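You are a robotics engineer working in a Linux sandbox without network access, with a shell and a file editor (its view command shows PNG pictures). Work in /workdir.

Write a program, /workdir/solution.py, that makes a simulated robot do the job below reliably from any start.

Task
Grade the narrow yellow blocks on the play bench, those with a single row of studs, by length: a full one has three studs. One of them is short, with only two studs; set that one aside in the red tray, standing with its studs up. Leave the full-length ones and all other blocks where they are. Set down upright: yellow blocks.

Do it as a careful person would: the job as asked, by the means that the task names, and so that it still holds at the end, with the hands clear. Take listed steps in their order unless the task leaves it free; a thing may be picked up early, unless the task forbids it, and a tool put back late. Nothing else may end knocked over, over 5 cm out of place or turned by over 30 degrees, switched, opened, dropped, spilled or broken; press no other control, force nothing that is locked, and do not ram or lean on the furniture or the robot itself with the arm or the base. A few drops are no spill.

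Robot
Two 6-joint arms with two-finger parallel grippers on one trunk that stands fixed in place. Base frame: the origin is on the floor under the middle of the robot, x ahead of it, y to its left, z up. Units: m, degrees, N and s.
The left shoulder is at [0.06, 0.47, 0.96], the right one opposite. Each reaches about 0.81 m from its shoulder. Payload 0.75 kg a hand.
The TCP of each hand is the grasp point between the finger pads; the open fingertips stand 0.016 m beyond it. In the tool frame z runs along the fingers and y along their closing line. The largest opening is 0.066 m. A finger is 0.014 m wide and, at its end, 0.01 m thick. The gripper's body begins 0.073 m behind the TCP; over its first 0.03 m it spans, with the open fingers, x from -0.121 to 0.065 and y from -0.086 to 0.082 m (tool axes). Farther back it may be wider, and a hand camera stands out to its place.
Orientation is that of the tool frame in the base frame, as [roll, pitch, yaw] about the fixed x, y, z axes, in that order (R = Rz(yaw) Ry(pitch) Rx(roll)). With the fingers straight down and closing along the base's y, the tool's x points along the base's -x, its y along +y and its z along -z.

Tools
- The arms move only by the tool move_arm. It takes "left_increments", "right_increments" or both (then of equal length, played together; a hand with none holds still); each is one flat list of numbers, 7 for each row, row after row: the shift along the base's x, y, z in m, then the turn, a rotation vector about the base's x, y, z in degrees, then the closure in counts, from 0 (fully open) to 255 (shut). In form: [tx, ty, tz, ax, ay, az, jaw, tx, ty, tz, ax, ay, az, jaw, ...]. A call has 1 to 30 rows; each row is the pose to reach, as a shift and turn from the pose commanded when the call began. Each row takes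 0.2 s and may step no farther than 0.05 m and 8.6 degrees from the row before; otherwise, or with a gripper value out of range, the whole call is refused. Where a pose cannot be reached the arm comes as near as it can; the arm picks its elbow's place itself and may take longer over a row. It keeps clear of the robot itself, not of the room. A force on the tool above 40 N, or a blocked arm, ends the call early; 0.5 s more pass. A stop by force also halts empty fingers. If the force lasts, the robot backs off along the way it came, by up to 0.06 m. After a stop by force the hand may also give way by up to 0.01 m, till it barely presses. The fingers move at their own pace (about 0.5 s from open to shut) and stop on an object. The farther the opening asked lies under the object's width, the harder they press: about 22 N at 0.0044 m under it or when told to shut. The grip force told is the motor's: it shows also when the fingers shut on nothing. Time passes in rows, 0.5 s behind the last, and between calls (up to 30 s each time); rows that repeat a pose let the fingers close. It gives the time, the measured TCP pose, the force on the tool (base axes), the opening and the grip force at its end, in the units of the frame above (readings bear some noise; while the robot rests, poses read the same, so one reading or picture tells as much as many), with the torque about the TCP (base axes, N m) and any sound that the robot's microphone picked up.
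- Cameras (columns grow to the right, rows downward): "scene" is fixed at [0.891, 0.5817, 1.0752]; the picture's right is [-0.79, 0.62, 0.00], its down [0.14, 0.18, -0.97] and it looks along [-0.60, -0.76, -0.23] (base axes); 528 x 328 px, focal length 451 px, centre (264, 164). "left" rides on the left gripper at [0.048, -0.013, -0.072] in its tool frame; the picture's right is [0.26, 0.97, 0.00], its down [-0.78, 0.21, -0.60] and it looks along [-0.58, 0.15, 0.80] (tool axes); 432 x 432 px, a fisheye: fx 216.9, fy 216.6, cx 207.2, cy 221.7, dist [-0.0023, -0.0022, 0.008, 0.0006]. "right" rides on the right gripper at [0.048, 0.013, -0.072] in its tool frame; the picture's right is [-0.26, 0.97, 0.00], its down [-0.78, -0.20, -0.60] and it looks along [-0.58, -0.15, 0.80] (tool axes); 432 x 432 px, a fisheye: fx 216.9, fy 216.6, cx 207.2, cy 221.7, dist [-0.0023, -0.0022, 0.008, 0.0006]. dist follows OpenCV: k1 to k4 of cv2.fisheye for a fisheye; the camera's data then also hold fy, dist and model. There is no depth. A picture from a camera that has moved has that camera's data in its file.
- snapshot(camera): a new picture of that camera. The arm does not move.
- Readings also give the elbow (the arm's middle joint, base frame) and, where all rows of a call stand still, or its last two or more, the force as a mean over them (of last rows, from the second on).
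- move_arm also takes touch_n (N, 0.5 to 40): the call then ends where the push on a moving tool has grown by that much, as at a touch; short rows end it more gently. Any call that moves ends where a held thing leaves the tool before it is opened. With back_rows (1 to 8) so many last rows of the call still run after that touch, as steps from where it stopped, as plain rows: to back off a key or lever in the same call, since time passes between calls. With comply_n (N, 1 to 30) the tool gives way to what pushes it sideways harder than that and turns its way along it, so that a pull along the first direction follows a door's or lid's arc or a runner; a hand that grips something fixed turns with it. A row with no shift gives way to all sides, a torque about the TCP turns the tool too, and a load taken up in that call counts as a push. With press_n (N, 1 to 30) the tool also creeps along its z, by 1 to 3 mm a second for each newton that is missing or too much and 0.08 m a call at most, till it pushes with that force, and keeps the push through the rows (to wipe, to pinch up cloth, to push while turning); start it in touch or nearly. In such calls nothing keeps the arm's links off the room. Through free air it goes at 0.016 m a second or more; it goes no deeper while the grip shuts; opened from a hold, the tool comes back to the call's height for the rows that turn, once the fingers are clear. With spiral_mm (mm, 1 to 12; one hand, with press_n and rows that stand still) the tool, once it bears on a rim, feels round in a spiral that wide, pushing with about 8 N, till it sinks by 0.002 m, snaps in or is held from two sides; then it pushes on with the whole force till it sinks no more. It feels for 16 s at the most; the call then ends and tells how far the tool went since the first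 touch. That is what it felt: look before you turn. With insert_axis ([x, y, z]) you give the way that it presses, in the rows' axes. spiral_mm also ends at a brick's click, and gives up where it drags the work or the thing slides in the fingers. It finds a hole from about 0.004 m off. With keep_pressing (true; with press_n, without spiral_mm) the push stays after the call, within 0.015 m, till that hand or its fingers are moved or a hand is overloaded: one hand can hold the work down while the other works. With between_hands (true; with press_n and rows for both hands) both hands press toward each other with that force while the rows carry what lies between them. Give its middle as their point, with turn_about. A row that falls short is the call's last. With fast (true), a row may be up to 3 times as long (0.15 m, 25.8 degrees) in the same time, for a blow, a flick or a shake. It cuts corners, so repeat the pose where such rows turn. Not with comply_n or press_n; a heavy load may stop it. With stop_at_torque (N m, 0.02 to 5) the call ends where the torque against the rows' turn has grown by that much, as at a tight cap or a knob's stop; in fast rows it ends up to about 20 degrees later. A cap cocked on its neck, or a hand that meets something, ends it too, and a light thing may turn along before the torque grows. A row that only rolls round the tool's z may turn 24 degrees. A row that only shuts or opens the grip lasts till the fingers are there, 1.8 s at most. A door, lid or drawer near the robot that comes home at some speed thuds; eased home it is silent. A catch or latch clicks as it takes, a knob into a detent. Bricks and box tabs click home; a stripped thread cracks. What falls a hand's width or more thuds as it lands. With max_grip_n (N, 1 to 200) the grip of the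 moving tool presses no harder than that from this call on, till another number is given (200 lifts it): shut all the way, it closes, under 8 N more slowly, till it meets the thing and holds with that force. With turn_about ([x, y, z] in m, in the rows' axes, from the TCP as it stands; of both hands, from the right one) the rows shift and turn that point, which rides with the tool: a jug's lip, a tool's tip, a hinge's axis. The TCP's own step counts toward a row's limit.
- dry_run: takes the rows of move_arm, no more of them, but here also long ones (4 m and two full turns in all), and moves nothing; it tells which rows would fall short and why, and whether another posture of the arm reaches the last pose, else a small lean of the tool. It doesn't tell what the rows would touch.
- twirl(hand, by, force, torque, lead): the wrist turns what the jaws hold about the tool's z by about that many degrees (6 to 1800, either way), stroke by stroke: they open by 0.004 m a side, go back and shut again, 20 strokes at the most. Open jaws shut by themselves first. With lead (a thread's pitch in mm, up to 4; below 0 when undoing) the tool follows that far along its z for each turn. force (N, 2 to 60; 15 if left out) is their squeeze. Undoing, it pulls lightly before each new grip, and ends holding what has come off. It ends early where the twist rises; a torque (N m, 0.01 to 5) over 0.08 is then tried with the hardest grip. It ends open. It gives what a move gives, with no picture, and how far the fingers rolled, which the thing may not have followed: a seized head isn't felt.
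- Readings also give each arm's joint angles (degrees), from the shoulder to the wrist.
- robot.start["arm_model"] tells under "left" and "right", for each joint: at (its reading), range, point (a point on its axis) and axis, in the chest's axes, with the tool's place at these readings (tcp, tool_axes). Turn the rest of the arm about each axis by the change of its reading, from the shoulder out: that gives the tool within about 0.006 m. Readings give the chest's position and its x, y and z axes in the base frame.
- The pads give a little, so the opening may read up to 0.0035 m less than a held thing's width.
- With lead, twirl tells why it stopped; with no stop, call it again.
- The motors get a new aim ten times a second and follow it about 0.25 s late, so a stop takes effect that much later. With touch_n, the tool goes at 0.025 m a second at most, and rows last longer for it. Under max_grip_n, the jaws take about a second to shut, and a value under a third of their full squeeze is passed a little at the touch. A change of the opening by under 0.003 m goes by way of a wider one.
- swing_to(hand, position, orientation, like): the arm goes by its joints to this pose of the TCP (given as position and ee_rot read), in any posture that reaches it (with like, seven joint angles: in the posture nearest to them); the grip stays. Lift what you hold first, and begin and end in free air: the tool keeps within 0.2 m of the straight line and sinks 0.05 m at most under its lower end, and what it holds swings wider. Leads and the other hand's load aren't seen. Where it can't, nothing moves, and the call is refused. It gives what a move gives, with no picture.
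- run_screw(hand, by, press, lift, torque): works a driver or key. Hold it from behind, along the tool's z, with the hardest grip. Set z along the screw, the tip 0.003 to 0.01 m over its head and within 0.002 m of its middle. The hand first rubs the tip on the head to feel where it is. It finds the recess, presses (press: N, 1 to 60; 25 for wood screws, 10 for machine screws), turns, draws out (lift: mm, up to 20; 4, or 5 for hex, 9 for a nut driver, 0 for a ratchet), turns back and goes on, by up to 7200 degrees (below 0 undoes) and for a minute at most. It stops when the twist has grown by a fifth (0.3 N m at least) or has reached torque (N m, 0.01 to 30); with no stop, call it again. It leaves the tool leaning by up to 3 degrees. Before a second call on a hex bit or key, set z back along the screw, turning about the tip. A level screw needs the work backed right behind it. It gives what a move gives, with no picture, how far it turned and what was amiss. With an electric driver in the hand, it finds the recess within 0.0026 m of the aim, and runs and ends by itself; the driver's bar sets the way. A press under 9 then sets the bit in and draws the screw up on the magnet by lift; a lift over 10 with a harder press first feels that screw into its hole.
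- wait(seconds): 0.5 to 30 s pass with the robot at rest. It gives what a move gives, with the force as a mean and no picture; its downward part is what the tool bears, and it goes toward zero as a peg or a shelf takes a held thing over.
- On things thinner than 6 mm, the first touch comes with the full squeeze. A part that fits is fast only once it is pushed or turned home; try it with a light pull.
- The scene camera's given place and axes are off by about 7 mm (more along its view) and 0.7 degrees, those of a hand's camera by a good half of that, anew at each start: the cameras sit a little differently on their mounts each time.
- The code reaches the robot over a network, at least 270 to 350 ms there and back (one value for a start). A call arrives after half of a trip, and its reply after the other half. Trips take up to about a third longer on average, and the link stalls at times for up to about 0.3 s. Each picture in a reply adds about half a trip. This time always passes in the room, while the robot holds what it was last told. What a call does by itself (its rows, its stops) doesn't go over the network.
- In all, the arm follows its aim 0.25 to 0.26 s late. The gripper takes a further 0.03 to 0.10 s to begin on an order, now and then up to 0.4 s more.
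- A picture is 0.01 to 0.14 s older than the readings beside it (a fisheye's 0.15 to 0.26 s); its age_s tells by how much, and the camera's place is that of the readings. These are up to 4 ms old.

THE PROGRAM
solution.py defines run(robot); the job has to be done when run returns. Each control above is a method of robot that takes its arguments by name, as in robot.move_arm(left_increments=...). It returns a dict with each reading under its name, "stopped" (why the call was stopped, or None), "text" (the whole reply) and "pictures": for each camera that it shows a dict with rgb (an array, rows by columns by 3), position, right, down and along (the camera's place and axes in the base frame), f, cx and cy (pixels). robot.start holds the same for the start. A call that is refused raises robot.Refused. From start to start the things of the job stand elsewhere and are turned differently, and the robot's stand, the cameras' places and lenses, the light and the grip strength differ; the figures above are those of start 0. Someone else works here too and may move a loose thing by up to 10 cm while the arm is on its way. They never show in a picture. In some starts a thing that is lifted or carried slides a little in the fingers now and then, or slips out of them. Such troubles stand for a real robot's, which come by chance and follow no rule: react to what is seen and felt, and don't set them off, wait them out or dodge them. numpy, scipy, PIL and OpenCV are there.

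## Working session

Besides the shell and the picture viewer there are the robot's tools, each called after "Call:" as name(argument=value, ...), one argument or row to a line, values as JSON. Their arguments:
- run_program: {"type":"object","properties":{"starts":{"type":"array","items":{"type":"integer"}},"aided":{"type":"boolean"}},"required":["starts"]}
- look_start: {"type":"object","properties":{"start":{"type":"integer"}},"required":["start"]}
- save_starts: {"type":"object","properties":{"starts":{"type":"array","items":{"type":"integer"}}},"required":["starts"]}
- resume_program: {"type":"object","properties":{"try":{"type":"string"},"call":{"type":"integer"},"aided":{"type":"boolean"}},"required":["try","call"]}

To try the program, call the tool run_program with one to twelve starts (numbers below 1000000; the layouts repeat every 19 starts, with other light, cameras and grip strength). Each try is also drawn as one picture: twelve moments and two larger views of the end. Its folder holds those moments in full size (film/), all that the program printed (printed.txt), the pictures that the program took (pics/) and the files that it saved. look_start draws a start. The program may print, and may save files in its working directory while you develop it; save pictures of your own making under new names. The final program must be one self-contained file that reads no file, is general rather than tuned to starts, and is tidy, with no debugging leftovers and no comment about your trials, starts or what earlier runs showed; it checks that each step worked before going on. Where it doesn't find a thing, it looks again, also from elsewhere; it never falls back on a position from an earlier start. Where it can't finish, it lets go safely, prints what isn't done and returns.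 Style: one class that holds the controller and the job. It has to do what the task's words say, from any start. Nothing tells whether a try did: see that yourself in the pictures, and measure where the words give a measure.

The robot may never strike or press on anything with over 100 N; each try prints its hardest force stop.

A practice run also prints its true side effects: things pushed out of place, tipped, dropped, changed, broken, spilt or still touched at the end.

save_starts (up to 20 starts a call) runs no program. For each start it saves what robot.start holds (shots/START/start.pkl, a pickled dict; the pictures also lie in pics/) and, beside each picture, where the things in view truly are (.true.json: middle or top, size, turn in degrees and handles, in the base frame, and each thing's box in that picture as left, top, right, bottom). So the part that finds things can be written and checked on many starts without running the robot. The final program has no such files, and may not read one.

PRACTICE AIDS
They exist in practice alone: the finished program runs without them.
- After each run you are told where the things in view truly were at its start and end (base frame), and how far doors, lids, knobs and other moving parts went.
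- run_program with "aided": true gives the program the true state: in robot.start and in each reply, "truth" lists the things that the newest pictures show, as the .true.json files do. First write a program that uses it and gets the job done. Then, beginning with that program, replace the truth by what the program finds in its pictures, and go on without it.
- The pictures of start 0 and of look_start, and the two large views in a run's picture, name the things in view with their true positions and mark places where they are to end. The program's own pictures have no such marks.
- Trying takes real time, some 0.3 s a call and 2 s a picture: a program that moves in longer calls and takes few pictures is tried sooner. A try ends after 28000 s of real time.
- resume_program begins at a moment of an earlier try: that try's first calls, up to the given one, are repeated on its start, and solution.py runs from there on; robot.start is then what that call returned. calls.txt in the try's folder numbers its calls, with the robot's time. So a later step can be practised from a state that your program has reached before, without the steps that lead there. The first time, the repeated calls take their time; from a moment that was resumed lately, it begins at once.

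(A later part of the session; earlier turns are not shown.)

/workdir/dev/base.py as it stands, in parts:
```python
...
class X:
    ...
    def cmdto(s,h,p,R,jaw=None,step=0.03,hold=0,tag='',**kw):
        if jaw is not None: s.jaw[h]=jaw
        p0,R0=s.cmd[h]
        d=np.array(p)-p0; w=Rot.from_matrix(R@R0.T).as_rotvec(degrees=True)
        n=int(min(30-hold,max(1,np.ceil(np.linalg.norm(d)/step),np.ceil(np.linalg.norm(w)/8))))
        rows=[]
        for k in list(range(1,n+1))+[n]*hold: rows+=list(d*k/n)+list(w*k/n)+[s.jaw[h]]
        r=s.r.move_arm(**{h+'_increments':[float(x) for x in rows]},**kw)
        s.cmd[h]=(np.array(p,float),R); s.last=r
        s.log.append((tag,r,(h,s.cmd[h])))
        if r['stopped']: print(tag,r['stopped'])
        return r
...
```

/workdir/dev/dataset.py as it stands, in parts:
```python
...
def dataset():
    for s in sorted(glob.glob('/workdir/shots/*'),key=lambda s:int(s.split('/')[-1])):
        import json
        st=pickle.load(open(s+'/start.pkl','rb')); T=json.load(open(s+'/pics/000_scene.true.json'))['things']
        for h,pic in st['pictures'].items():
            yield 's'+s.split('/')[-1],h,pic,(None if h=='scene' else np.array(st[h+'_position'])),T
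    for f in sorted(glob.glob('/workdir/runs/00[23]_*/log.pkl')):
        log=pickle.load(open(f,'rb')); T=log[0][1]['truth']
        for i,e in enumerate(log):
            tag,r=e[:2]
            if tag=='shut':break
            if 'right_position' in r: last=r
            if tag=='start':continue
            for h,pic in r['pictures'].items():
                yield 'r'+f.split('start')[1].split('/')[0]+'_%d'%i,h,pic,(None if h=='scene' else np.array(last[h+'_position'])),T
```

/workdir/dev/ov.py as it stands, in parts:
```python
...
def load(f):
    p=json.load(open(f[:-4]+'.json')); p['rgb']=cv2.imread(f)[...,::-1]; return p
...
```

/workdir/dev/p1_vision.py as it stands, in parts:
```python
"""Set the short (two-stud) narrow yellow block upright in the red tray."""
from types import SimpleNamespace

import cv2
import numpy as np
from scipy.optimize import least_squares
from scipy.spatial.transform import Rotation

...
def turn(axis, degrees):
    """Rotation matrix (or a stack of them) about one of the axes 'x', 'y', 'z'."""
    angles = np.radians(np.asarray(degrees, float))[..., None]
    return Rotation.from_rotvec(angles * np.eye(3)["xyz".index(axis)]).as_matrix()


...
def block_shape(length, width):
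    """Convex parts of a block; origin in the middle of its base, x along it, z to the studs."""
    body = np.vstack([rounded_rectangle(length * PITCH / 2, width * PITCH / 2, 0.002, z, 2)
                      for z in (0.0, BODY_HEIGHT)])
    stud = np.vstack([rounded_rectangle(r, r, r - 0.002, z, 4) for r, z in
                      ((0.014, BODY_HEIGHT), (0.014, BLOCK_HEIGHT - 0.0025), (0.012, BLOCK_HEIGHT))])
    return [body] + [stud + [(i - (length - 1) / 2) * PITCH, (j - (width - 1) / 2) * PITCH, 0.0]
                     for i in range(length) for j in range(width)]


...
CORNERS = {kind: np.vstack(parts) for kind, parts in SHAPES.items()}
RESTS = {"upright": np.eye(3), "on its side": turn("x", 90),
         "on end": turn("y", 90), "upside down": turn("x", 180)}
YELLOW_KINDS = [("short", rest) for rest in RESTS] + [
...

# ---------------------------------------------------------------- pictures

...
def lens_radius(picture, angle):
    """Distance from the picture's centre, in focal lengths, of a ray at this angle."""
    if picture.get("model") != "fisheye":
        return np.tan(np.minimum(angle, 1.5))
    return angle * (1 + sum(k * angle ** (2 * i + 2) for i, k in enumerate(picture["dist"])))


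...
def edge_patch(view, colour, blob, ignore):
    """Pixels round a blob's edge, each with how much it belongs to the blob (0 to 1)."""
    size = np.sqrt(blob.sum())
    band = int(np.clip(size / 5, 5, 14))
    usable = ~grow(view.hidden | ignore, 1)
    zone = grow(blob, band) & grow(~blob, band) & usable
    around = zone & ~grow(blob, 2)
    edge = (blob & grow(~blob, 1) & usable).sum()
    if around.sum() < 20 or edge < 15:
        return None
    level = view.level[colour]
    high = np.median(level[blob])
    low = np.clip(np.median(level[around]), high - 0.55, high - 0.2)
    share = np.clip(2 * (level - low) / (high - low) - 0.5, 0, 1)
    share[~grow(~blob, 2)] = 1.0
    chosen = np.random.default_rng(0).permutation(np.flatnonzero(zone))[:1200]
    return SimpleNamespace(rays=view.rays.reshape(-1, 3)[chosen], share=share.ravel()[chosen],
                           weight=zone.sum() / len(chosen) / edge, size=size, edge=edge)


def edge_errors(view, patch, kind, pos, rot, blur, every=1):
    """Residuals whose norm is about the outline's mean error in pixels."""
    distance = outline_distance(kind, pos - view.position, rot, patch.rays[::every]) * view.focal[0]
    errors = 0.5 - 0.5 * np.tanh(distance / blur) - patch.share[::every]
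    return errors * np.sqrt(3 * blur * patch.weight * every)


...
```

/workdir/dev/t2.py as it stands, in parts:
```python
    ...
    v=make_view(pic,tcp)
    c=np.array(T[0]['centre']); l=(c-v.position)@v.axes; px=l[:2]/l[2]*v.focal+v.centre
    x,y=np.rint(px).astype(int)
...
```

View /workdir/dev/sheet.png

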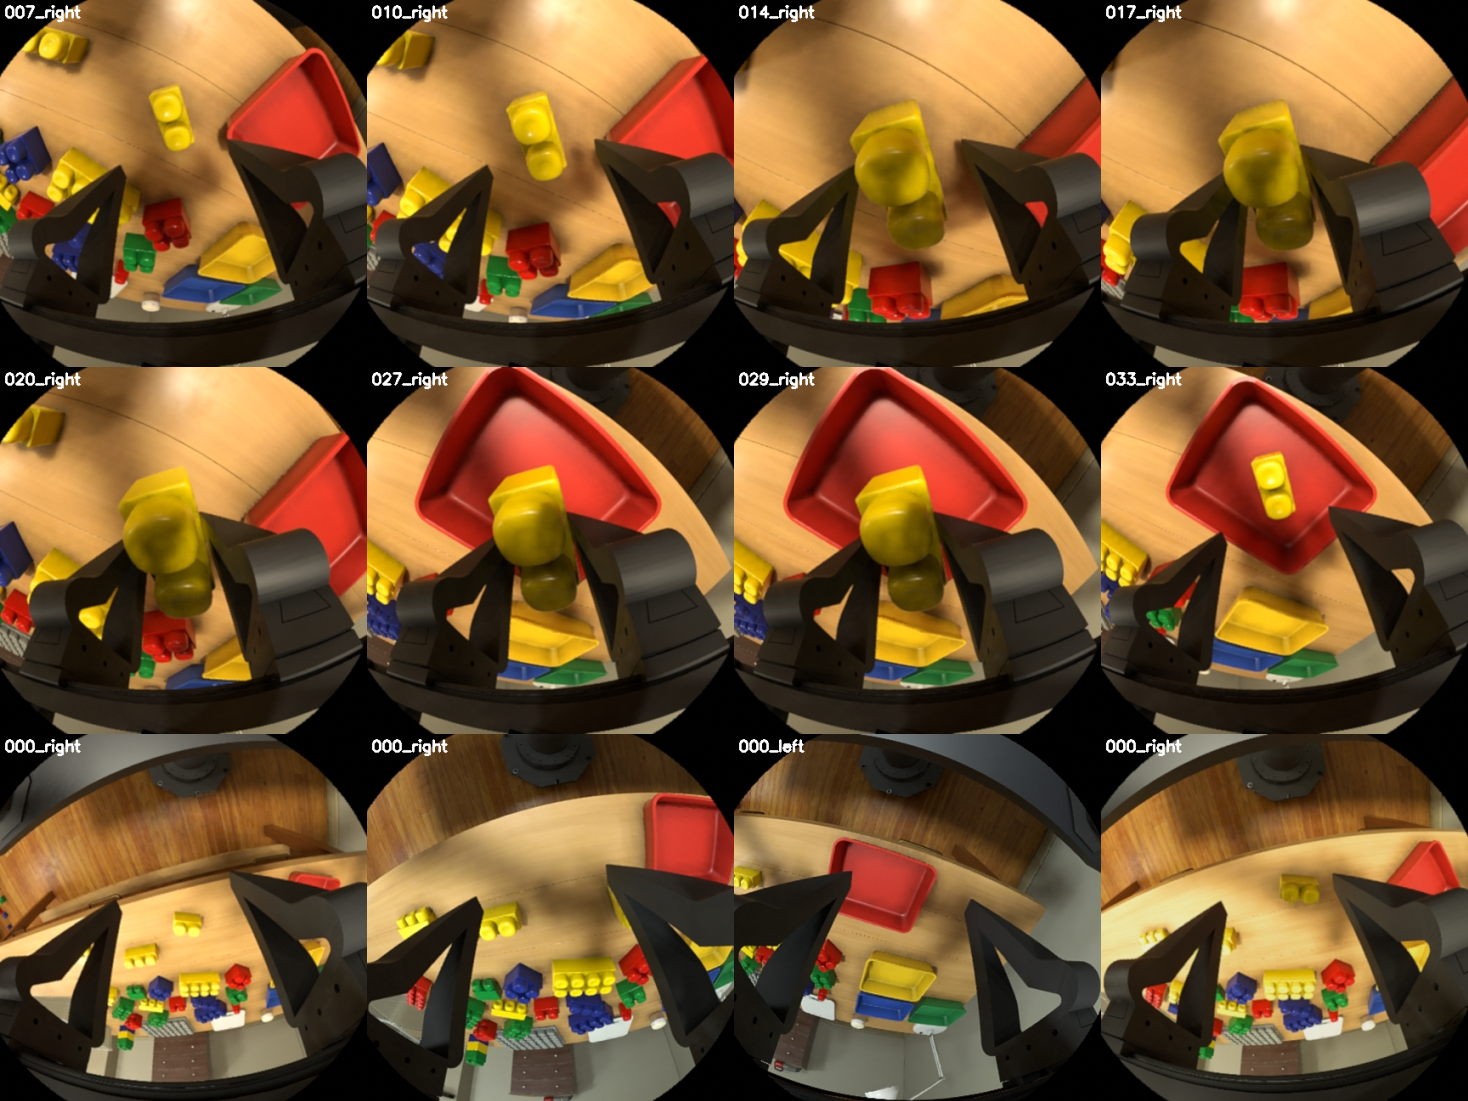

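```bash
cd /workdir; cat > dev/main.py <<'E'
"""Set the short (two-stud) narrow yellow block upright in the red tray.

Things are found by fitting their outlines to the hand cameras' pictures. A small search over
grasps and resting places picks the hand, and adds stops on the bench where one arm cannot reach
both block and tray or where the block has to be stood up again. Lengths are in metres, angles in
degrees.
"""
from types import SimpleNamespace

import cv2
import numpy as np
from scipy.optimize import least_squares
from scipy.spatial.transform import Rotation

# The things. Every close look measures the bench's height anew, starting from BENCH_Z.
BENCH_Z = 0.76
PITCH = 0.033                   # stud spacing, and the width of a narrow block
BODY_HEIGHT = 0.0385
BLOCK_HEIGHT = 0.058
TRAY_HALF = np.array([0.095, 0.0775])
TRAY_HEIGHT = 0.05
TRAY_FLOOR = 0.004
TRAY_WALL = 0.012               # from the rim's outer edge in to the floor
CLUTTER_HEIGHT = 0.065
WORK_AREA = np.array([[0.2, -0.85], [0.95, 0.65]])
CELL = 0.005

# The robot. Joints: azimuth, shoulder, elbow, forearm roll, wrist pitch, tool roll.
HANDS = ("right", "left")
SHOULDER = {"right": np.array([0.06, -0.47, 0.96]), "left": np.array([0.06, 0.47, 0.96])}
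PARKED = {"right": np.array([0.28, -0.45, 1.06]), "left": np.array([0.28, 0.45, 1.06])}
UPPER_ARM, FOREARM, WRIST_TO_TCP = 0.3059, 0.3, 0.1997
STRETCH = 0.585                 # the wrist stays this near the shoulder
JOINT_RANGE = np.array([[-120, -60, 0, -110, 25, -160], [120, 77, 150, 110, 115, 160]])
JOINT_PLAY = np.array([0.08, 0.85, 0.4, 0.12, 0.15, 0.1])   # how far a joint trails its command
PLATFORM_X, PLATFORM_Z = 0.19, 0.845
OPENING = 0.066

# The moves.
TRAVEL_GAP = 0.03               # kept over everything while the hand travels
VIEW_HEIGHT = 0.15
HOVER, NEAR = 0.09, 0.055       # over a grasp
BRISK, GENTLE = 0.03, 0.01      # length of a row
SURVEY = [(x, y) for x in (0.42, 0.6) for y in (-0.15, 0.1, -0.4, 0.35)]
REGRASP_COST, WORST_COST = 3.0, 200.0
MOST_ROUNDS = 14

UP = np.array([0.0, 0.0, 1.0])
FINGERS_DOWN = np.diag([-1.0, 1.0, -1.0])


# ---------------------------------------------------------------- geometry

def turn(axis, degrees):
    """Rotation matrix (or a stack of them) about one of the axes 'x', 'y', 'z'."""
    angle = np.radians(degrees)
    i, j, k = np.roll([0, 1, 2], -"xyz".index(axis))
    matrix = np.zeros(np.shape(angle) + (3, 3))
    matrix[..., i, i] = 1.0
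    matrix[..., j, j] = matrix[..., k, k] = np.cos(angle)
    matrix[..., k, j] = np.sin(angle)
    matrix[..., j, k] = -np.sin(angle)
    return matrix


def spin(vector):
    return Rotation.from_rotvec(vector, degrees=True).as_matrix()


def rotvec(matrix):
    return Rotation.from_matrix(matrix).as_rotvec(degrees=True)


def length(vectors):
    return np.sqrt(np.square(vectors).sum(-1))


def unit(vectors):
    return vectors / (length(vectors)[..., None] + 1e-12)


def acos(cosine):
    return np.degrees(np.arccos(np.clip(cosine, -1, 1)))


def atan(y, x):
    return np.degrees(np.arctan2(y, x))


def corner(a, b, opposite):
    """Angle between the sides a and b of a triangle."""
    return acos((a * a + b * b - opposite * opposite) / (2 * a * b))


def angle_between(rot, other):
    return acos(((rot * other).sum((-1, -2)) - 1) / 2)


def placed(points, pos, rot):
    """Points of a body in the base frame, for one pose of it or a stack of poses."""
    return points @ np.swapaxes(rot, -1, -2) + pos[..., None, :]


def grid(xs, ys):
    return np.stack(np.meshgrid(xs, ys, indexing="ij"), axis=-1)


# ---------------------------------------------------------------- shapes

def rounded_rectangle(half_x, half_y, radius, z, per_corner=5):
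    quarter = np.repeat(np.arange(4), per_corner) * np.pi / 2
    angle = quarter + np.tile(np.linspace(0, np.pi / 2, per_corner), 4)
    return np.column_stack([
        np.sign(np.cos(quarter + np.pi / 4)) * (half_x - radius) + radius * np.cos(angle),
        np.sign(np.sin(quarter + np.pi / 4)) * (half_y - radius) + radius * np.sin(angle),
        np.full(len(angle), z)])


def block_shape(along, across):
    """Convex parts of a block; origin in the middle of its base, x along it, z to the studs."""
    body = np.vstack([rounded_rectangle(along * PITCH / 2, across * PITCH / 2, 0.002, z, 2)
                      for z in (0.0, BODY_HEIGHT)])
    stud = np.vstack([rounded_rectangle(r, r, r - 0.002, z, 4) for r, z in
                      ((0.014, BODY_HEIGHT), (0.014, BLOCK_HEIGHT - 0.0025), (0.012, BLOCK_HEIGHT))])
    return [body] + [stud + [(i - (along - 1) / 2) * PITCH, (j - (across - 1) / 2) * PITCH, 0.0]
                     for i in range(along) for j in range(across)]


SHAPES = {
    "short": block_shape(2, 1),
    "full": block_shape(3, 1),
    "square": block_shape(2, 2),
    "tray": [np.vstack([rounded_rectangle(*TRAY_HALF, 0.019, TRAY_HEIGHT - z) for z in (0, 0.005)]),
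             np.vstack([rounded_rectangle(*TRAY_HALF - 0.004, 0.015, TRAY_HEIGHT),
                        rounded_rectangle(*TRAY_HALF - TRAY_WALL, 0.012, 0.0)])],
}
CORNERS = {kind: np.vstack(parts) for kind, parts in SHAPES.items()}
BLOCK_BOX = np.array([(x, y, z) for x in (-PITCH, 0, PITCH) for y in (-PITCH / 2, PITCH / 2)
                      for z in (0, BLOCK_HEIGHT)])
RESTS = {"upright": np.eye(3), "on its side": turn("x", 90),
         "on end": turn("y", 90), "upside down": turn("x", 180)}
YELLOW_KINDS = [("short", rest) for rest in RESTS] + [
    ("full", "upright"), ("full", "on its side"), ("square", "upright")]


def resting_pose(kind, rest, place, yaw):
    """Pose of a thing that rests with the middle of its footprint at place."""
    corners = CORNERS[kind] @ RESTS[rest].T
    anchor = (corners.min(0) + corners.max(0)) / 2
    anchor[2] = corners[:, 2].min()
    heading = turn("z", yaw)
    return place - heading @ anchor, heading @ RESTS[rest]


def beyond_rim(tray, points):
    """How far points lie outside the tray's rim, seen from above; below 0 within it."""
    over = np.abs((points - tray.pos) @ tray.rot[:, :2]) - TRAY_HALF + 0.019
    return length(np.maximum(over, 0)) + np.minimum(over.max(-1), 0) - 0.019


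def hand_shape(opening):
    """Points on the outside of the gripper in the tool frame; the first eight are its fingertips."""
    finger = [(0.016, 0.007, 0.007, 0.01), (-0.004, 0.012, 0.018, 0.015),
              (-0.024, 0.018, 0.03, 0.021), (-0.048, 0.025, 0.042, 0.027)]
    return np.array(
        [(x, side * (opening / 2 + thick), z) for z, near, far, thick in finger
         for x in (near, -far) for side in (-1, 1)]
        + [(x, y, -0.073) for x in (-0.04, 0.04) for y in np.linspace(-0.086, 0.086, 5)]
        + [(x, y, z) for x, z in ((0.065, -0.066), (0.07, -0.1), (-0.08, -0.075), (-0.121, -0.078))
           for y in (-0.025, 0.025)]
        + [(x, y, -WRIST_TO_TCP) for x in (-0.04, 0.04) for y in (-0.04, 0.04)])


def all_grasps():
    """Tool poses in the block's frame: across its width, and across its height at one stud."""
    across = (turn("z", [0, 180])[:, None] @ turn("y", np.arange(0, 360, 7.5))).reshape(-1, 3, 3)
    over = turn("x", 90) @ across
    return SimpleNamespace(
        rot=np.concatenate([across, over]),
        pos=np.concatenate([np.tile(0.027 * UP, (len(across), 1)),
                            BLOCK_HEIGHT / 2 * UP - np.copysign([PITCH / 2, 0.006, 0], over[..., 2])]),
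        width=np.repeat([PITCH, BLOCK_HEIGHT], len(across)))


GRASPS = all_grasps()


# ---------------------------------------------------------------- arm

def arm_joints(hand, pos, rot):
    wrist = pos - WRIST_TO_TCP * rot[..., 2] - SHOULDER[hand]
    azimuth, slope = atan(wrist[..., 1], wrist[..., 0]), acos(unit(wrist)[..., 2])
    upper = slope - corner(UPPER_ARM, length(wrist), FOREARM)
    fore = slope + corner(FOREARM, length(wrist), UPPER_ARM)
    m = np.swapaxes(turn("z", azimuth) @ turn("y", fore), -1, -2) @ rot
    return np.stack([azimuth, upper, fore - upper, atan(m[..., 1, 2], m[..., 0, 2]),
                     acos(m[..., 2, 2]), atan(m[..., 2, 1], -m[..., 2, 0])], axis=-1)


def tool_pose(hand, joints):
    azimuth, shoulder, elbow, twist, pitch, roll = np.moveaxis(joints, -1, 0)
    upper = turn("z", azimuth) @ turn("y", shoulder)
    fore = upper @ turn("y", elbow)
    rot = fore @ turn("z", twist) @ turn("y", pitch) @ turn("z", roll)
    return SHOULDER[hand] + (UPPER_ARM * upper + FOREARM * fore + WRIST_TO_TCP * rot)[..., 2], rot


def within_reach(hand, pos, rot):
    """The tool's orientation, slanted outward as far as it takes to reach pos, and that slant."""
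    outward = pos - SHOULDER[hand]
    slant = np.maximum(acos((unit(outward) * rot[..., 2]).sum(-1))
                       - corner(length(outward), WRIST_TO_TCP, STRETCH), 0)
    return spin(unit(np.cross(rot[..., 2], outward)) * slant[..., None]) @ rot, slant


# ---------------------------------------------------------------- pictures

def grow(mask, radius):
    disc = cv2.getStructuringElement(cv2.MORPH_ELLIPSE, (2 * radius + 1, 2 * radius + 1))
    return cv2.dilate(mask.astype(np.uint8), disc) > 0


def lens_radius(picture, radians):
    """Distance from the picture's centre, in focal lengths, of a ray at this angle."""
    if picture.get("model") != "fisheye":
        return np.tan(np.minimum(radians, 1.5))
    return radians * (1 + sum(k * radians ** (2 * i + 2) for i, k in enumerate(picture["dist"])))


def make_view(picture, pivot, lean):
    """Rays and colour maps of a picture whose camera is truly turned by lean about pivot."""
    rows, columns = picture["rgb"].shape[:2]
    focal = np.array([picture["f"], picture.get("fy", picture["f"])])
    centre = np.array([picture["cx"], picture["cy"]]) - 0.5
    plane = (np.dstack(np.meshgrid(np.arange(columns), np.arange(rows))) - centre) / focal
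    angles = np.linspace(0, 1.5, 1500)
    angle = np.interp(length(plane), lens_radius(picture, angles), angles)
    rays = np.dstack([unit(plane) * np.sin(angle)[..., None], np.cos(angle)])
    axes = spin(lean) @ spin(rotvec(np.column_stack([picture[k] for k in ("right", "down", "along")])))

    r, g, b = np.moveaxis(cv2.GaussianBlur(picture["rgb"].astype(np.float32), (0, 0), 0.6), 2, 0)
    yellow = (g - b) / (g + 8) - np.abs(r - g) / (r + 8) - 2 * np.maximum(g - r - 5, 0) / (g + 8)
    red = np.minimum((r - g) / (r + 8) - np.maximum(g - b, 0) / (g + 8), 0.35)
    cool = np.maximum(g, b) - r > 0.25 * np.maximum(g, b) + 12
    # Fingers, and blue or green things, may hide an outline: they count neither for nor against it.
    hidden = (r - b < 0.3 * np.percentile(r - b, 80)) & (r < 200) | cool
    return SimpleNamespace(
        picture=picture, focal=focal, centre=centre, rays=rays @ axes.T, axes=axes, pivot=pivot,
        position=pivot + spin(lean) @ (picture["position"] - pivot), hidden=hidden,
        level={"yellow": yellow, "red": red},
        mask={"yellow": (yellow > 0.52) & ~hidden, "red": (red > 0.1) & ~hidden, "cool": cool})


def sample(view, mask, points):
    """Whether these points appear on a mask of the picture."""
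    local = unit((points - view.position) @ view.axes)
    radius = lens_radius(view.picture, np.arccos(np.clip(local[..., 2], 0, 1)))
    pixels = np.rint(unit(local[..., :2]) * radius[..., None] * view.focal + view.centre).astype(int)
    inside = (local[..., 2] > 0.1) & np.all((pixels >= 0) & (pixels < mask.shape[::-1]), axis=-1)
    pixels[~inside] = 0
    return inside & mask[pixels[..., 1], pixels[..., 0]]


def outline_distance(kind, offset, rot, rays):
    """Signed angle (radians) from each ray to the outline of a thing at offset from the camera."""
    middle = unit(offset + rot @ CORNERS[kind].mean(0))
    across = unit(np.array([middle[2], 0.0, -middle[0]]))
    basis = np.column_stack([across, np.cross(middle, across), middle])
    distance = np.full(len(rays), np.inf)
    for part in SHAPES[kind]:
        corners = (part @ rot.T + offset) @ basis
        plane = corners[:, :2] / np.maximum(corners[:, 2:], 0.003)
        hull = cv2.convexHull(plane.astype(np.float32), returnPoints=False).ravel()
        (x0, y0), (x1, y1) = plane[hull - 0].T, plane[np.roll(hull, -1)].T
        normals = unit(np.column_stack([y1 - y0, x0 - x1, x1 * y0 - x0 * y1]))
        distance = np.minimum(distance, (normals @ basis.T @ rays.T).max(axis=0))
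    return distance


def silhouette(view, kind, pos, rot):
    corners = unit(placed(CORNERS[kind], pos, rot) - view.position)
    middle = unit(corners.mean(0))
    inside = view.rays @ middle >= (corners @ middle).min()
    inside[inside] = outline_distance(kind, pos - view.position, rot, view.rays[inside]) < 0
    return inside


def blobs(mask, least):
    """The filled patches of a mask that have at least so many pixels, largest first."""
    contours, _ = cv2.findContours(mask.astype(np.uint8), cv2.RETR_EXTERNAL, cv2.CHAIN_APPROX_NONE)
    return [cv2.drawContours(np.zeros(mask.shape, np.uint8), [c], -1, 1, -1) > 0
            for c in sorted(contours, key=cv2.contourArea, reverse=True) if cv2.contourArea(c) >= least]


def edge_patch(view, colour, blob, unknown):
    """Pixels round a blob's edge, each with how much it belongs to the blob (0 to 1)."""
    size = np.sqrt(blob.sum())
    band = int(np.clip(size / 5, 5, 14))
    usable = ~grow(unknown, 1)
    zone = grow(blob, band) & grow(~blob, band) & usable
    around = zone & ~grow(blob, 2)
    edge = (blob & grow(~blob, 1) & usable).sum()
    if around.sum() < 20 or edge < 15:
        return None
    level = view.level[colour]
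    high = np.median(level[blob])
    low = np.clip(np.median(level[around]), high - 0.55, high - 0.2)
    share = np.clip(2 * (level - low) / (high - low) - 0.5, 0, 1)
    share[~grow(~blob, 2)] = 1.0
    chosen = np.random.default_rng(0).permutation(np.flatnonzero(zone))[:1200]
    return SimpleNamespace(rays=view.rays.reshape(-1, 3)[chosen], share=share.ravel()[chosen],
                           weight=zone.sum() / len(chosen) / edge, size=size, blob=blob, known=usable)


def edge_errors(view, patch, kind, pos, rot, blur, every=1):
    """Residuals whose norm is about the outline's mean error in pixels."""
    distance = outline_distance(kind, pos - view.position, rot, patch.rays[::every]) * view.focal[0]
    errors = 0.5 - 0.5 * np.tanh(distance / blur) - patch.share[::every]
    return errors * np.sqrt(3 * blur * patch.weight * every)


def fit_outline(view, patch, kind, pose_of, spread, start=None):
    """Fit the pose pose_of(x) to the patch; x is held near 0, each part as far as spread says."""
    def residuals(x, blur, every):
        return np.concatenate([6 * edge_errors(view, patch, kind, *pose_of(x * spread), blur, every), x])
    x = np.zeros(len(spread)) if start is None else start / spread
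    for blur, every in ((np.clip(patch.size / 12, 2.5, 8), 3), (1.2, 1)):
        result = least_squares(residuals, x, args=(blur, every), ftol=2e-3, max_nfev=20)
        x = result.x
    pos, rot = pose_of(x * spread)
    drawn = silhouette(view, kind, pos, rot)
    return SimpleNamespace(
        kind=kind, x=x * spread, cost=2 * result.cost, shown=(pos, rot), size=patch.size, blob=patch.blob,
        overlap=(drawn & patch.blob & patch.known).sum() / max(((drawn | patch.blob) & patch.known).sum(), 1),
        seen=sample(view, patch.known, placed(CORNERS[kind], pos, rot)).mean())


def fit_resting(view, patch, kind, rest, place, yaw, spread):
    """Place and yaw of a resting thing, with the further lean of the camera that they imply."""
    def pose_of(x):
        pos, rot = resting_pose(kind, rest, place + x[:3], yaw + x[3])
        back = turn("x", -x[4]) @ turn("y", -x[5])
        return view.pivot + back @ (pos - view.pivot), back @ rot
    fit = fit_outline(view, patch, kind, pose_of, np.array(spread))
    fit.rest, fit.place, fit.yaw, fit.lean = rest, place + fit.x[:3], yaw + fit.x[3], np.append(fit.x[4:], 0)
    fit.pos, fit.rot = resting_pose(kind, rest, fit.place, fit.yaw)
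    return fit


def locate(view, blob):
    """Rough place of a blob on the bench, and its area in square metres; None if it is far off."""
    ray = unit(view.rays[blob].mean(0))
    distance = (BENCH_Z + 0.028 - view.position[2]) / min(ray[2], -0.01)
    xy = (view.position + distance * ray)[:2]
    if np.any(xy < WORK_AREA[0]) or np.any(xy > WORK_AREA[1]):
        return None, 0.0
    return np.append(xy, BENCH_Z), blob.sum() * (distance / view.focal[0]) ** 2


def identify(view, patch, kinds, place, lean_spread):
    """The fit of that (kind, rest) among kinds which explains a patch near place best."""
    guesses = []
    for kind, rest in kinds:
        yaws = np.arange(0, 180 if rest in ("upright", "upside down") else 360, 15)
        errors = np.array([length(edge_errors(view, patch, kind, *resting_pose(kind, rest, place, yaw),
                                              patch.size / 12, 4)) for yaw in yaws])
        dips = np.flatnonzero((errors <= np.roll(errors, 1)) & (errors <= np.roll(errors, -1)))
        guesses += [(errors[i], kind, rest, yaws[i]) for i in dips]
    spread = (0.06, 0.06, 0.01, 60, lean_spread, lean_spread)
    return min((fit_resting(view, patch, kind, rest, place, yaw, spread)
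                for _, kind, rest, yaw in sorted(guesses)[:8]), key=lambda fit: fit.cost)


def no_third_stud(view, bare, fit):
    """Whether bare ground shows at both ends of a block, where a full one would go on."""
    pos, rot = fit.shown
    own = grow(silhouette(view, "short", pos, rot), 2)
    ends = [end for end in (rot[:, 0], -rot[:, 0]) if end[2] > -0.5]
    return all((silhouette(view, "full", pos + PITCH / 2 * end, rot) & bare & ~own).sum() > 0.05 * own.sum()
               for end in ends)


# ---------------------------------------------------------------- the job

class BlockGrader:
    """Drives the arms, keeps what they have seen, and does the job."""

    def __init__(self, robot):
        self.robot = robot
        self.readings = robot.start
        self.jaw = dict.fromkeys(HANDS, 0)
        self.lead = {hand: np.zeros(6) for hand in HANDS}   # joint commands less joint angles
        self.lean = {hand: np.zeros(3) for hand in HANDS}   # true turn of the tool from the read one
        self.hand = HANDS[0]                                # the hand at work; the other is parked
        self.grasp = None                                   # the tool in the held block's frame
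        self.block = self.tray = None
        self.bench_z = BENCH_Z
        self.on_bench = []                                  # points at which something has stood
        self.hints = []                                     # (doubt, place) of likely short blocks
        self.cells = grid(*(np.arange(low, high, CELL) for low, high in WORK_AREA.T))
        self.clutter = np.zeros(self.cells.shape[:2], bool)

    # ------------------------------------------------------------ moving

    def pose(self, hand):
        """Where the TCP is and how the tool is truly turned."""
        rot = Rotation.from_euler("xyz", self.readings[hand + "_ee_rot"], degrees=True).as_matrix()
        return np.array(self.readings[hand + "_position"]), spin(self.lean[hand]) @ rot

    def joints(self, hand, pos, rot):
        return arm_joints(hand, pos, spin(-self.lean[hand]) @ rot)

    def reachable(self, hand, pos, rot):
        rot, slant = within_reach(hand, pos, spin(-self.lean[hand]) @ rot)
        return spin(self.lean[hand]) @ rot, slant

    def send(self, hand, rows):
        """Play rows of shifts and turns; False if the robot ended them early."""
        rows = np.column_stack([rows, np.full(len(rows), self.jaw[hand])])
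        self.readings = self.robot.move_arm(**{hand + "_increments": rows.ravel().tolist()})
        if self.readings["stopped"]:
            self.lead[hand] = np.zeros(6)
        return not self.readings["stopped"]

    def follow(self, hand, pos, rot, step):
        """Run along closely spaced poses, commanding each joint ahead by its play."""
        joints = self.joints(hand, pos, rot)
        leads = [self.lead[hand]]
        for change in np.diff(joints, axis=0):
            leads.append(np.clip(leads[-1] + 4 * change, -JOINT_PLAY, JOINT_PLAY))
        pos, rot = tool_pose(hand, joints + leads)
        effort = np.maximum(length(np.diff(pos, axis=0)) / step, angle_between(rot[1:], rot[:-1]) / 6)
        effort = np.append(0, np.cumsum(effort))
        marks = np.searchsorted(effort, np.linspace(0, effort[-1], int(effort[-1]) + 2))
        marks = np.append(marks, marks[-1])
        for first in range(0, len(marks) - 1, 30):
            origin, rows = marks[first], marks[first + 1:first + 31]
            self.lead[hand] = leads[rows[-1]]
            if not self.send(hand, np.hstack([pos[rows] - pos[origin], rotvec(rot[rows] @ rot[origin].T)])):
                return False
        return True

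    def line(self, hand, pos, rot):
        """Poses along a straight line to a goal, the wrist turning as its joints' ranges allow."""
        here, facing = self.pose(hand)
        ends = self.joints(hand, here, facing), self.joints(hand, pos, self.reachable(hand, pos, rot)[0])
        return np.linspace(here, pos, 300), spin(self.lean[hand]) @ tool_pose(hand, np.linspace(*ends, 300))[1]

    def move(self, hand, pos, rot, step=GENTLE, tolerance=0.003, tries=3):
        """Go straight to a pose and make up what the arm falls short; False if it is held off."""
        for _ in range(tries):
            if not self.follow(hand, *self.line(hand, pos, rot), step):
                return False
            if length(self.pose(hand)[0] - pos) < tolerance:
                break
        return length(self.pose(hand)[0] - pos) < 2 * tolerance

    def headroom(self, pos, rot):
        """How far the hand, with what it holds, is above the height at which it may travel."""
        points = hand_shape(OPENING)
        if self.grasp:
            points = np.vstack([points, (BLOCK_BOX - self.grasp.pos) @ self.grasp.rot])
        points = placed(points, pos, rot)
        tops = np.interp(points[..., 0] - PLATFORM_X, [0.02, 0.06], [PLATFORM_Z, self.bench_z + CLUTTER_HEIGHT])
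        return (points[..., 2] - tops).min(-1) - TRAVEL_GAP

    def rise(self, hand):
        """Lift the hand straight up to where it may travel."""
        pos, rot = self.pose(hand)
        lift = -self.headroom(pos, rot)
        return lift < 0.005 or self.move(hand, pos + lift * UP, rot, 2 * GENTLE, 0.005)

    def travel(self, hand, pos, rot):
        """Go to a pose over everything on the bench, ending above it if it is too low."""
        if not self.rise(hand):
            return False
        way, turns = self.line(hand, pos, rot)
        lift = np.maximum(-self.headroom(way, turns), 0)
        way[:, 2] += np.maximum(lift - np.linspace(lift[0], 0, len(lift)), 0)
        turns[1:] = self.reachable(hand, way[1:], turns[1:])[0]
        return self.follow(hand, way, turns, BRISK) and (
            length(self.pose(hand)[0] - way[-1]) < 0.004 or self.move(hand, way[-1], rot, tolerance=0.005))

    def set_jaws(self, hand, opening):
        counts = int(np.clip(255 * (1 - opening / OPENING), 0, 255))
        if counts != self.jaw[hand]:
            self.jaw[hand] = counts
            self.send(hand, np.zeros((4, 6)))
        return self.readings[hand + "_gripper_width"]

    def park(self, hand):
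        parked = length(self.pose(hand)[0] - PARKED[hand]) < 0.04
        return parked or any(self.travel(hand, PARKED[hand], FINGERS_DOWN) for _ in range(2))

    def use(self, hand):
        """Make this the hand at work, with the other one out of its way."""
        self.hand = hand
        return self.park(HANDS[1 - HANDS.index(hand)])

    # ------------------------------------------------------------ seeing

    def look(self):
        """Study a new picture of the hand at work; tells whether it showed block and tray."""
        picture = self.robot.snapshot(camera=self.hand)["pictures"][self.hand]
        return self.study(self.hand, picture)

    def study(self, hand, picture):
        view = make_view(picture, self.pose(hand)[0], self.lean[hand])
        tray = self.spot_tray(view, 3.0)
        if tray and tray.seen > 0.6 and tray.cost < 80:
            self.lean[hand] = self.lean[hand] + tray.lean
            view = make_view(picture, view.pivot, self.lean[hand])
        in_tray = silhouette(view, "tray", self.tray.pos, self.tray.rot) if self.tray else False
        tray_pixels = view.mask["red"] & grow(in_tray | (tray.blob if tray else view.hidden & False), 4)
        bare = ~(view.hidden | view.mask["yellow"] | view.mask["red"])
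        block = self.spot_held_block(view) if self.grasp else self.spot_block(view, bare | tray_pixels)
        ours = tray_pixels | (grow(block.blob, 4) if block else False)
        self.map_clutter(view, bare, (view.mask["yellow"] | view.mask["red"] | view.mask["cool"]) & ~ours)
        return SimpleNamespace(block=block is not None, tray=tray is not None)

    def note_footing(self, view, fit, floor):
        self.on_bench += list(placed(CORNERS[fit.kind], fit.pos, fit.rot)[::4, :2])
        if length(fit.place - view.position) < 0.25:
            self.bench_z = fit.place[2] - floor

    def spot_tray(self, view, lean_spread):
        """The red tray's fit, if the view shows enough of it; the last one is tried first."""
        for blob in blobs(~grow(~grow(view.mask["red"], 2), 2), 600)[:3]:
            place, area = locate(view, blob)
            unknown = view.hidden & ~blob | view.mask["yellow"] | view.mask["red"] & ~blob
            patch = edge_patch(view, "red", blob, unknown) if area > 0.006 else None
            if patch is None:
                continue
            fit = self.tray and fit_resting(view, patch, "tray", "upright", self.tray.place, self.tray.yaw,
                                            (0.02, 0.02, 0.01, 8, lean_spread, lean_spread))
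            if not (fit and fit.overlap > 0.93 and fit.seen > 0.3):
                fit = identify(view, patch, [("tray", "upright")], place, lean_spread)
                if fit.overlap < 0.88 or fit.seen < 0.55 or abs(fit.place[2] - BENCH_Z) > 0.03:
                    continue
            self.tray = fit
            self.note_footing(view, fit, 0.0)
            return fit
        return None

    def yellow_fits(self, view, lean_spread):
        """Fits of the yellow things that could be the short block, nearest to its last place first."""
        found = [(*locate(view, blob), blob) for blob in blobs(view.mask["yellow"], 120)]
        found = [(place, blob) for place, area, blob in found if 0.0009 < area < 0.008]
        centre = self.block.place if self.block else view.pivot
        for place, blob in sorted(found, key=lambda item: length(item[0] - centre))[:5]:
            patch = edge_patch(view, "yellow", blob, view.hidden | view.mask["yellow"] & ~blob)
            fit = patch and identify(view, patch, YELLOW_KINDS, place, lean_spread)
            if fit and fit.kind == "short" and fit.overlap > 0.6:
                yield fit

    def add_hint(self, fit):
        away = length(fit.place - self.block.place) if self.block else (fit.rest != "upright") * 0.2
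        self.hints.append((fit.cost + 100 * (1 - fit.seen) + 400 * away, fit.place))

    def spot_block(self, view, ground):
        """The short block's fit, if the view proves its length; doubtful ones become hints."""
        for fit in self.yellow_fits(view, 2.5):
            away = length(fit.place - self.block.place) if self.block else np.inf
            clear = fit.overlap > 0.84 and fit.size > 38 and abs(fit.place[2] - BENCH_Z) < 0.028
            followed = away < 0.025 and fit.rest == self.block.rest and fit.seen > 0.4
            graded = (fit.seen > 0.8 and (fit.rest == "upright" or away < 0.25)
                      and no_third_stud(view, ground, fit))
            if clear and (followed or graded):
                self.block = fit
                self.note_footing(view, fit, TRAY_FLOOR * self.in_tray())
                return fit
            self.add_hint(fit)
        return None

    def spot_held_block(self, view):
        """Measure how the block sits in the fingers, in which it may slide and swing."""
        tcp, tool = self.pose(self.hand)
        grasp = self.grasp

        def pose_of(x):
            rot = tool @ turn("y", x[3]) @ grasp.rot.T
            return tcp + tool @ x[:3] - rot @ grasp.pos, rot
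        expected = silhouette(view, "short", *pose_of(np.zeros(4)))
        near = blobs(view.mask["yellow"] & grow(expected, 40), 500)
        blob = max(near, key=lambda blob: (blob & expected).sum(), default=None)
        patch = near and edge_patch(view, "yellow", blob, view.hidden | view.mask["yellow"] & ~blob)
        if not patch:
            return None
        fit = min((fit_outline(view, patch, "short", pose_of, np.array([0.006, 0.004, 0.006, 8]),
                               np.array([0, 0, 0, swing])) for swing in (0, -20, 20)), key=lambda fit: fit.cost)
        if fit.overlap > 0.85:
            pos, rot = pose_of(fit.x * [1, 0, 1, 1])
            self.grasp = SimpleNamespace(pos=(tcp - pos) @ rot, rot=rot.T @ tool, width=grasp.width)
        return fit

    def map_clutter(self, view, bare, things):
        """Mark the cells of the bench near the camera that other things stand on."""
        low, high = (np.dstack([self.cells, np.full(self.clutter.shape, self.bench_z + z)])
                     for z in (0.004, 0.03))
        near = length(low - view.position) < 0.4
        things = grow(~grow(~things, 2), 2)
        self.clutter &= ~(near & (sample(view, bare, low) | sample(view, bare, high)))
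        self.clutter |= near & sample(view, things, low) & sample(view, things, high)

    def in_tray(self):
        return bool(self.tray) and beyond_rim(self.tray, self.block.place) < -TRAY_WALL

    def look_at(self, place, aside=0):
        """Look down on a place with the nearer hand, turned aside by some degrees if asked."""
        hand = min(HANDS, key=lambda hand: length(place - SHOULDER[hand]) - 0.06 * (hand == self.hand))
        outward = (place - SHOULDER[hand]) * [1, 1, 0]
        pos = place - unit(outward) * max(length(outward) - 0.6, 0)
        pos[2] = self.bench_z + VIEW_HEIGHT
        rot = turn("z", atan(outward[1], outward[0]) + aside) @ FINGERS_DOWN
        if self.use(hand):
            self.set_jaws(hand, OPENING)
            self.travel(hand, pos, rot)
        return self.look()

    def search(self, thing):
        """Look for 'block' or 'tray': where it was, where it seems to be, then all over the bench."""
        last = getattr(self, thing)
        for aside in (0, 50):
            planned = [(100 + 10 * i, np.array([*xy, BENCH_Z])) for i, xy in enumerate(SURVEY)]
            planned += [(0, last.place)] if last else []
            visited = []
            while len(visited) < 16:
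                places = [(doubt, place) for doubt, place in planned + (self.hints if thing == "block" else [])
                          if all(length((place - other)[:2]) > 0.04 for other in visited)]
                if not places:
                    break
                visited.append(min(places, key=lambda item: item[0])[1])
                if getattr(self.look_at(visited[-1], aside), thing):
                    self.hints = []
                    return True
        return False

    # ------------------------------------------------------------ planning

    def clearance(self, points, tips=0):
        """Least distance of each set of points from the things about; tips may come near the bench."""
        distance = cv2.distanceTransform((~self.clutter).astype(np.uint8), cv2.DIST_L2, 5) * CELL
        cell = np.clip(np.rint((points[..., :2] - WORK_AREA[0]) / CELL), 0, np.array(distance.shape) - 1)
        height = points[..., 2] - self.bench_z
        wall = np.abs(beyond_rim(self.tray, points) + TRAY_WALL / 2) - TRAY_WALL / 2
        obstacles = ((distance[cell[..., 0].astype(int), cell[..., 1].astype(int)], height - CLUTTER_HEIGHT),
                     (wall, height - TRAY_HEIGHT),
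                     (points[..., 0] - PLATFORM_X, points[..., 2] - PLATFORM_Z))
        gaps = [np.hypot(np.maximum(beside, 0), np.maximum(over, 0)).min(-1) for beside, over in obstacles]
        return np.min(gaps + [height[..., tips:].min(-1, initial=1.0)], axis=0)

    def hand_clearance(self, pos, rot, width):
        return self.clearance(placed(hand_shape(min(width + 0.014, OPENING)), pos, rot), 8)

    @staticmethod
    def crowding(gap):
        return 2 * np.maximum(0.024 / np.maximum(gap, 1e-4) - 1, 0) ** 2

    def handling_cost(self, hand, pos, rot, grasps):
        """For each block pose and each grasp, how awkward it is to have the hand there."""
        costs = np.full((len(pos), len(grasps.pos)), np.inf)
        level = np.abs(rot[:, 2] @ grasps.rot[:, :, 1].T) < 0.2
        from_above = rot[:, 2] @ grasps.rot[:, :, 2].T < -0.3
        for width in np.unique(grasps.width):
            i, j = np.nonzero(level & from_above & (grasps.width == width))
            if len(i) == 0:
                continue
            tcp = pos[i] + (rot[i] @ grasps.pos[j, :, None])[..., 0]
            tool, slant = self.reachable(hand, tcp, rot[i] @ grasps.rot[j])
            joints = self.joints(hand, tcp, tool)
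            strain = np.maximum(np.maximum(JOINT_RANGE[0] - joints, joints - JOINT_RANGE[1]).max(-1), 0)
            cost = (slant / 4) ** 2 + (strain / 2) ** 3 + (acos(-tool[:, 2, 2]) / 40) ** 2
            fair = (slant < 20) & (strain < 8)
            gap = self.hand_clearance(tcp[fair], tool[fair], width)
            costs[i[fair], j[fair]] = cost[fair] + self.crowding(gap) + 2 * (width > PITCH)
        return costs

    def stands(self):
        """Poses in which the block may be put down: in the tray, or where the bench is known to be."""
        offsets = grid(np.linspace(-0.03, 0.03, 7), np.linspace(-0.02, 0.02, 5)).reshape(-1, 2)
        goals = self.tray.place + offsets @ self.tray.rot[:, :2].T + TRAY_FLOOR * UP
        hull = cv2.convexHull(np.float32(self.on_bench) * 1000)
        spots = np.vstack([self.cells[::4, ::4].reshape(-1, 2), self.block.place[:2]])
        inside = np.array([cv2.pointPolygonTest(hull, tuple(xy * 1000), True) for xy in spots]) / 1000
        spots = np.column_stack([spots, np.full(len(spots), self.bench_z)])
        usable = (inside > 0.008) & (beyond_rim(self.tray, spots) > 0.025)
        groups = [("upright", goals, (length(offsets) / 0.03) ** 2, True)]
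        for rest in ["upright"] if self.block.rest == "upright" else ["upright", "on end", "on its side"]:
            groups.append((rest, spots[usable], np.maximum(2 - inside[usable] / 0.02, 0) ** 2, False))

        poses = []
        for rest, places, costs, final in groups:
            for yaw in np.arange(0, 180 if rest == "upright" else 360, 15):
                pos, rot = resting_pose("short", rest, places, yaw)
                gap = self.clearance(placed(BLOCK_BOX, pos, rot), len(BLOCK_BOX))
                for twin in (rot, rot @ turn("z", 180)):
                    poses += [(p, twin, cost, final, rest) for p, cost in zip(pos, costs + self.crowding(gap))
                              if cost < WORST_COST]
        return SimpleNamespace(**dict(zip(("pos", "rot", "cost", "final", "rest"), map(np.array, zip(*poses)))))

    def plan(self):
        """The stands with the cost of finishing by way of each, and that cost for each hand and grasp."""
        stands = self.stands()
        handling = np.array([self.handling_cost(hand, stands.pos, stands.rot, GRASPS) for hand in HANDS])
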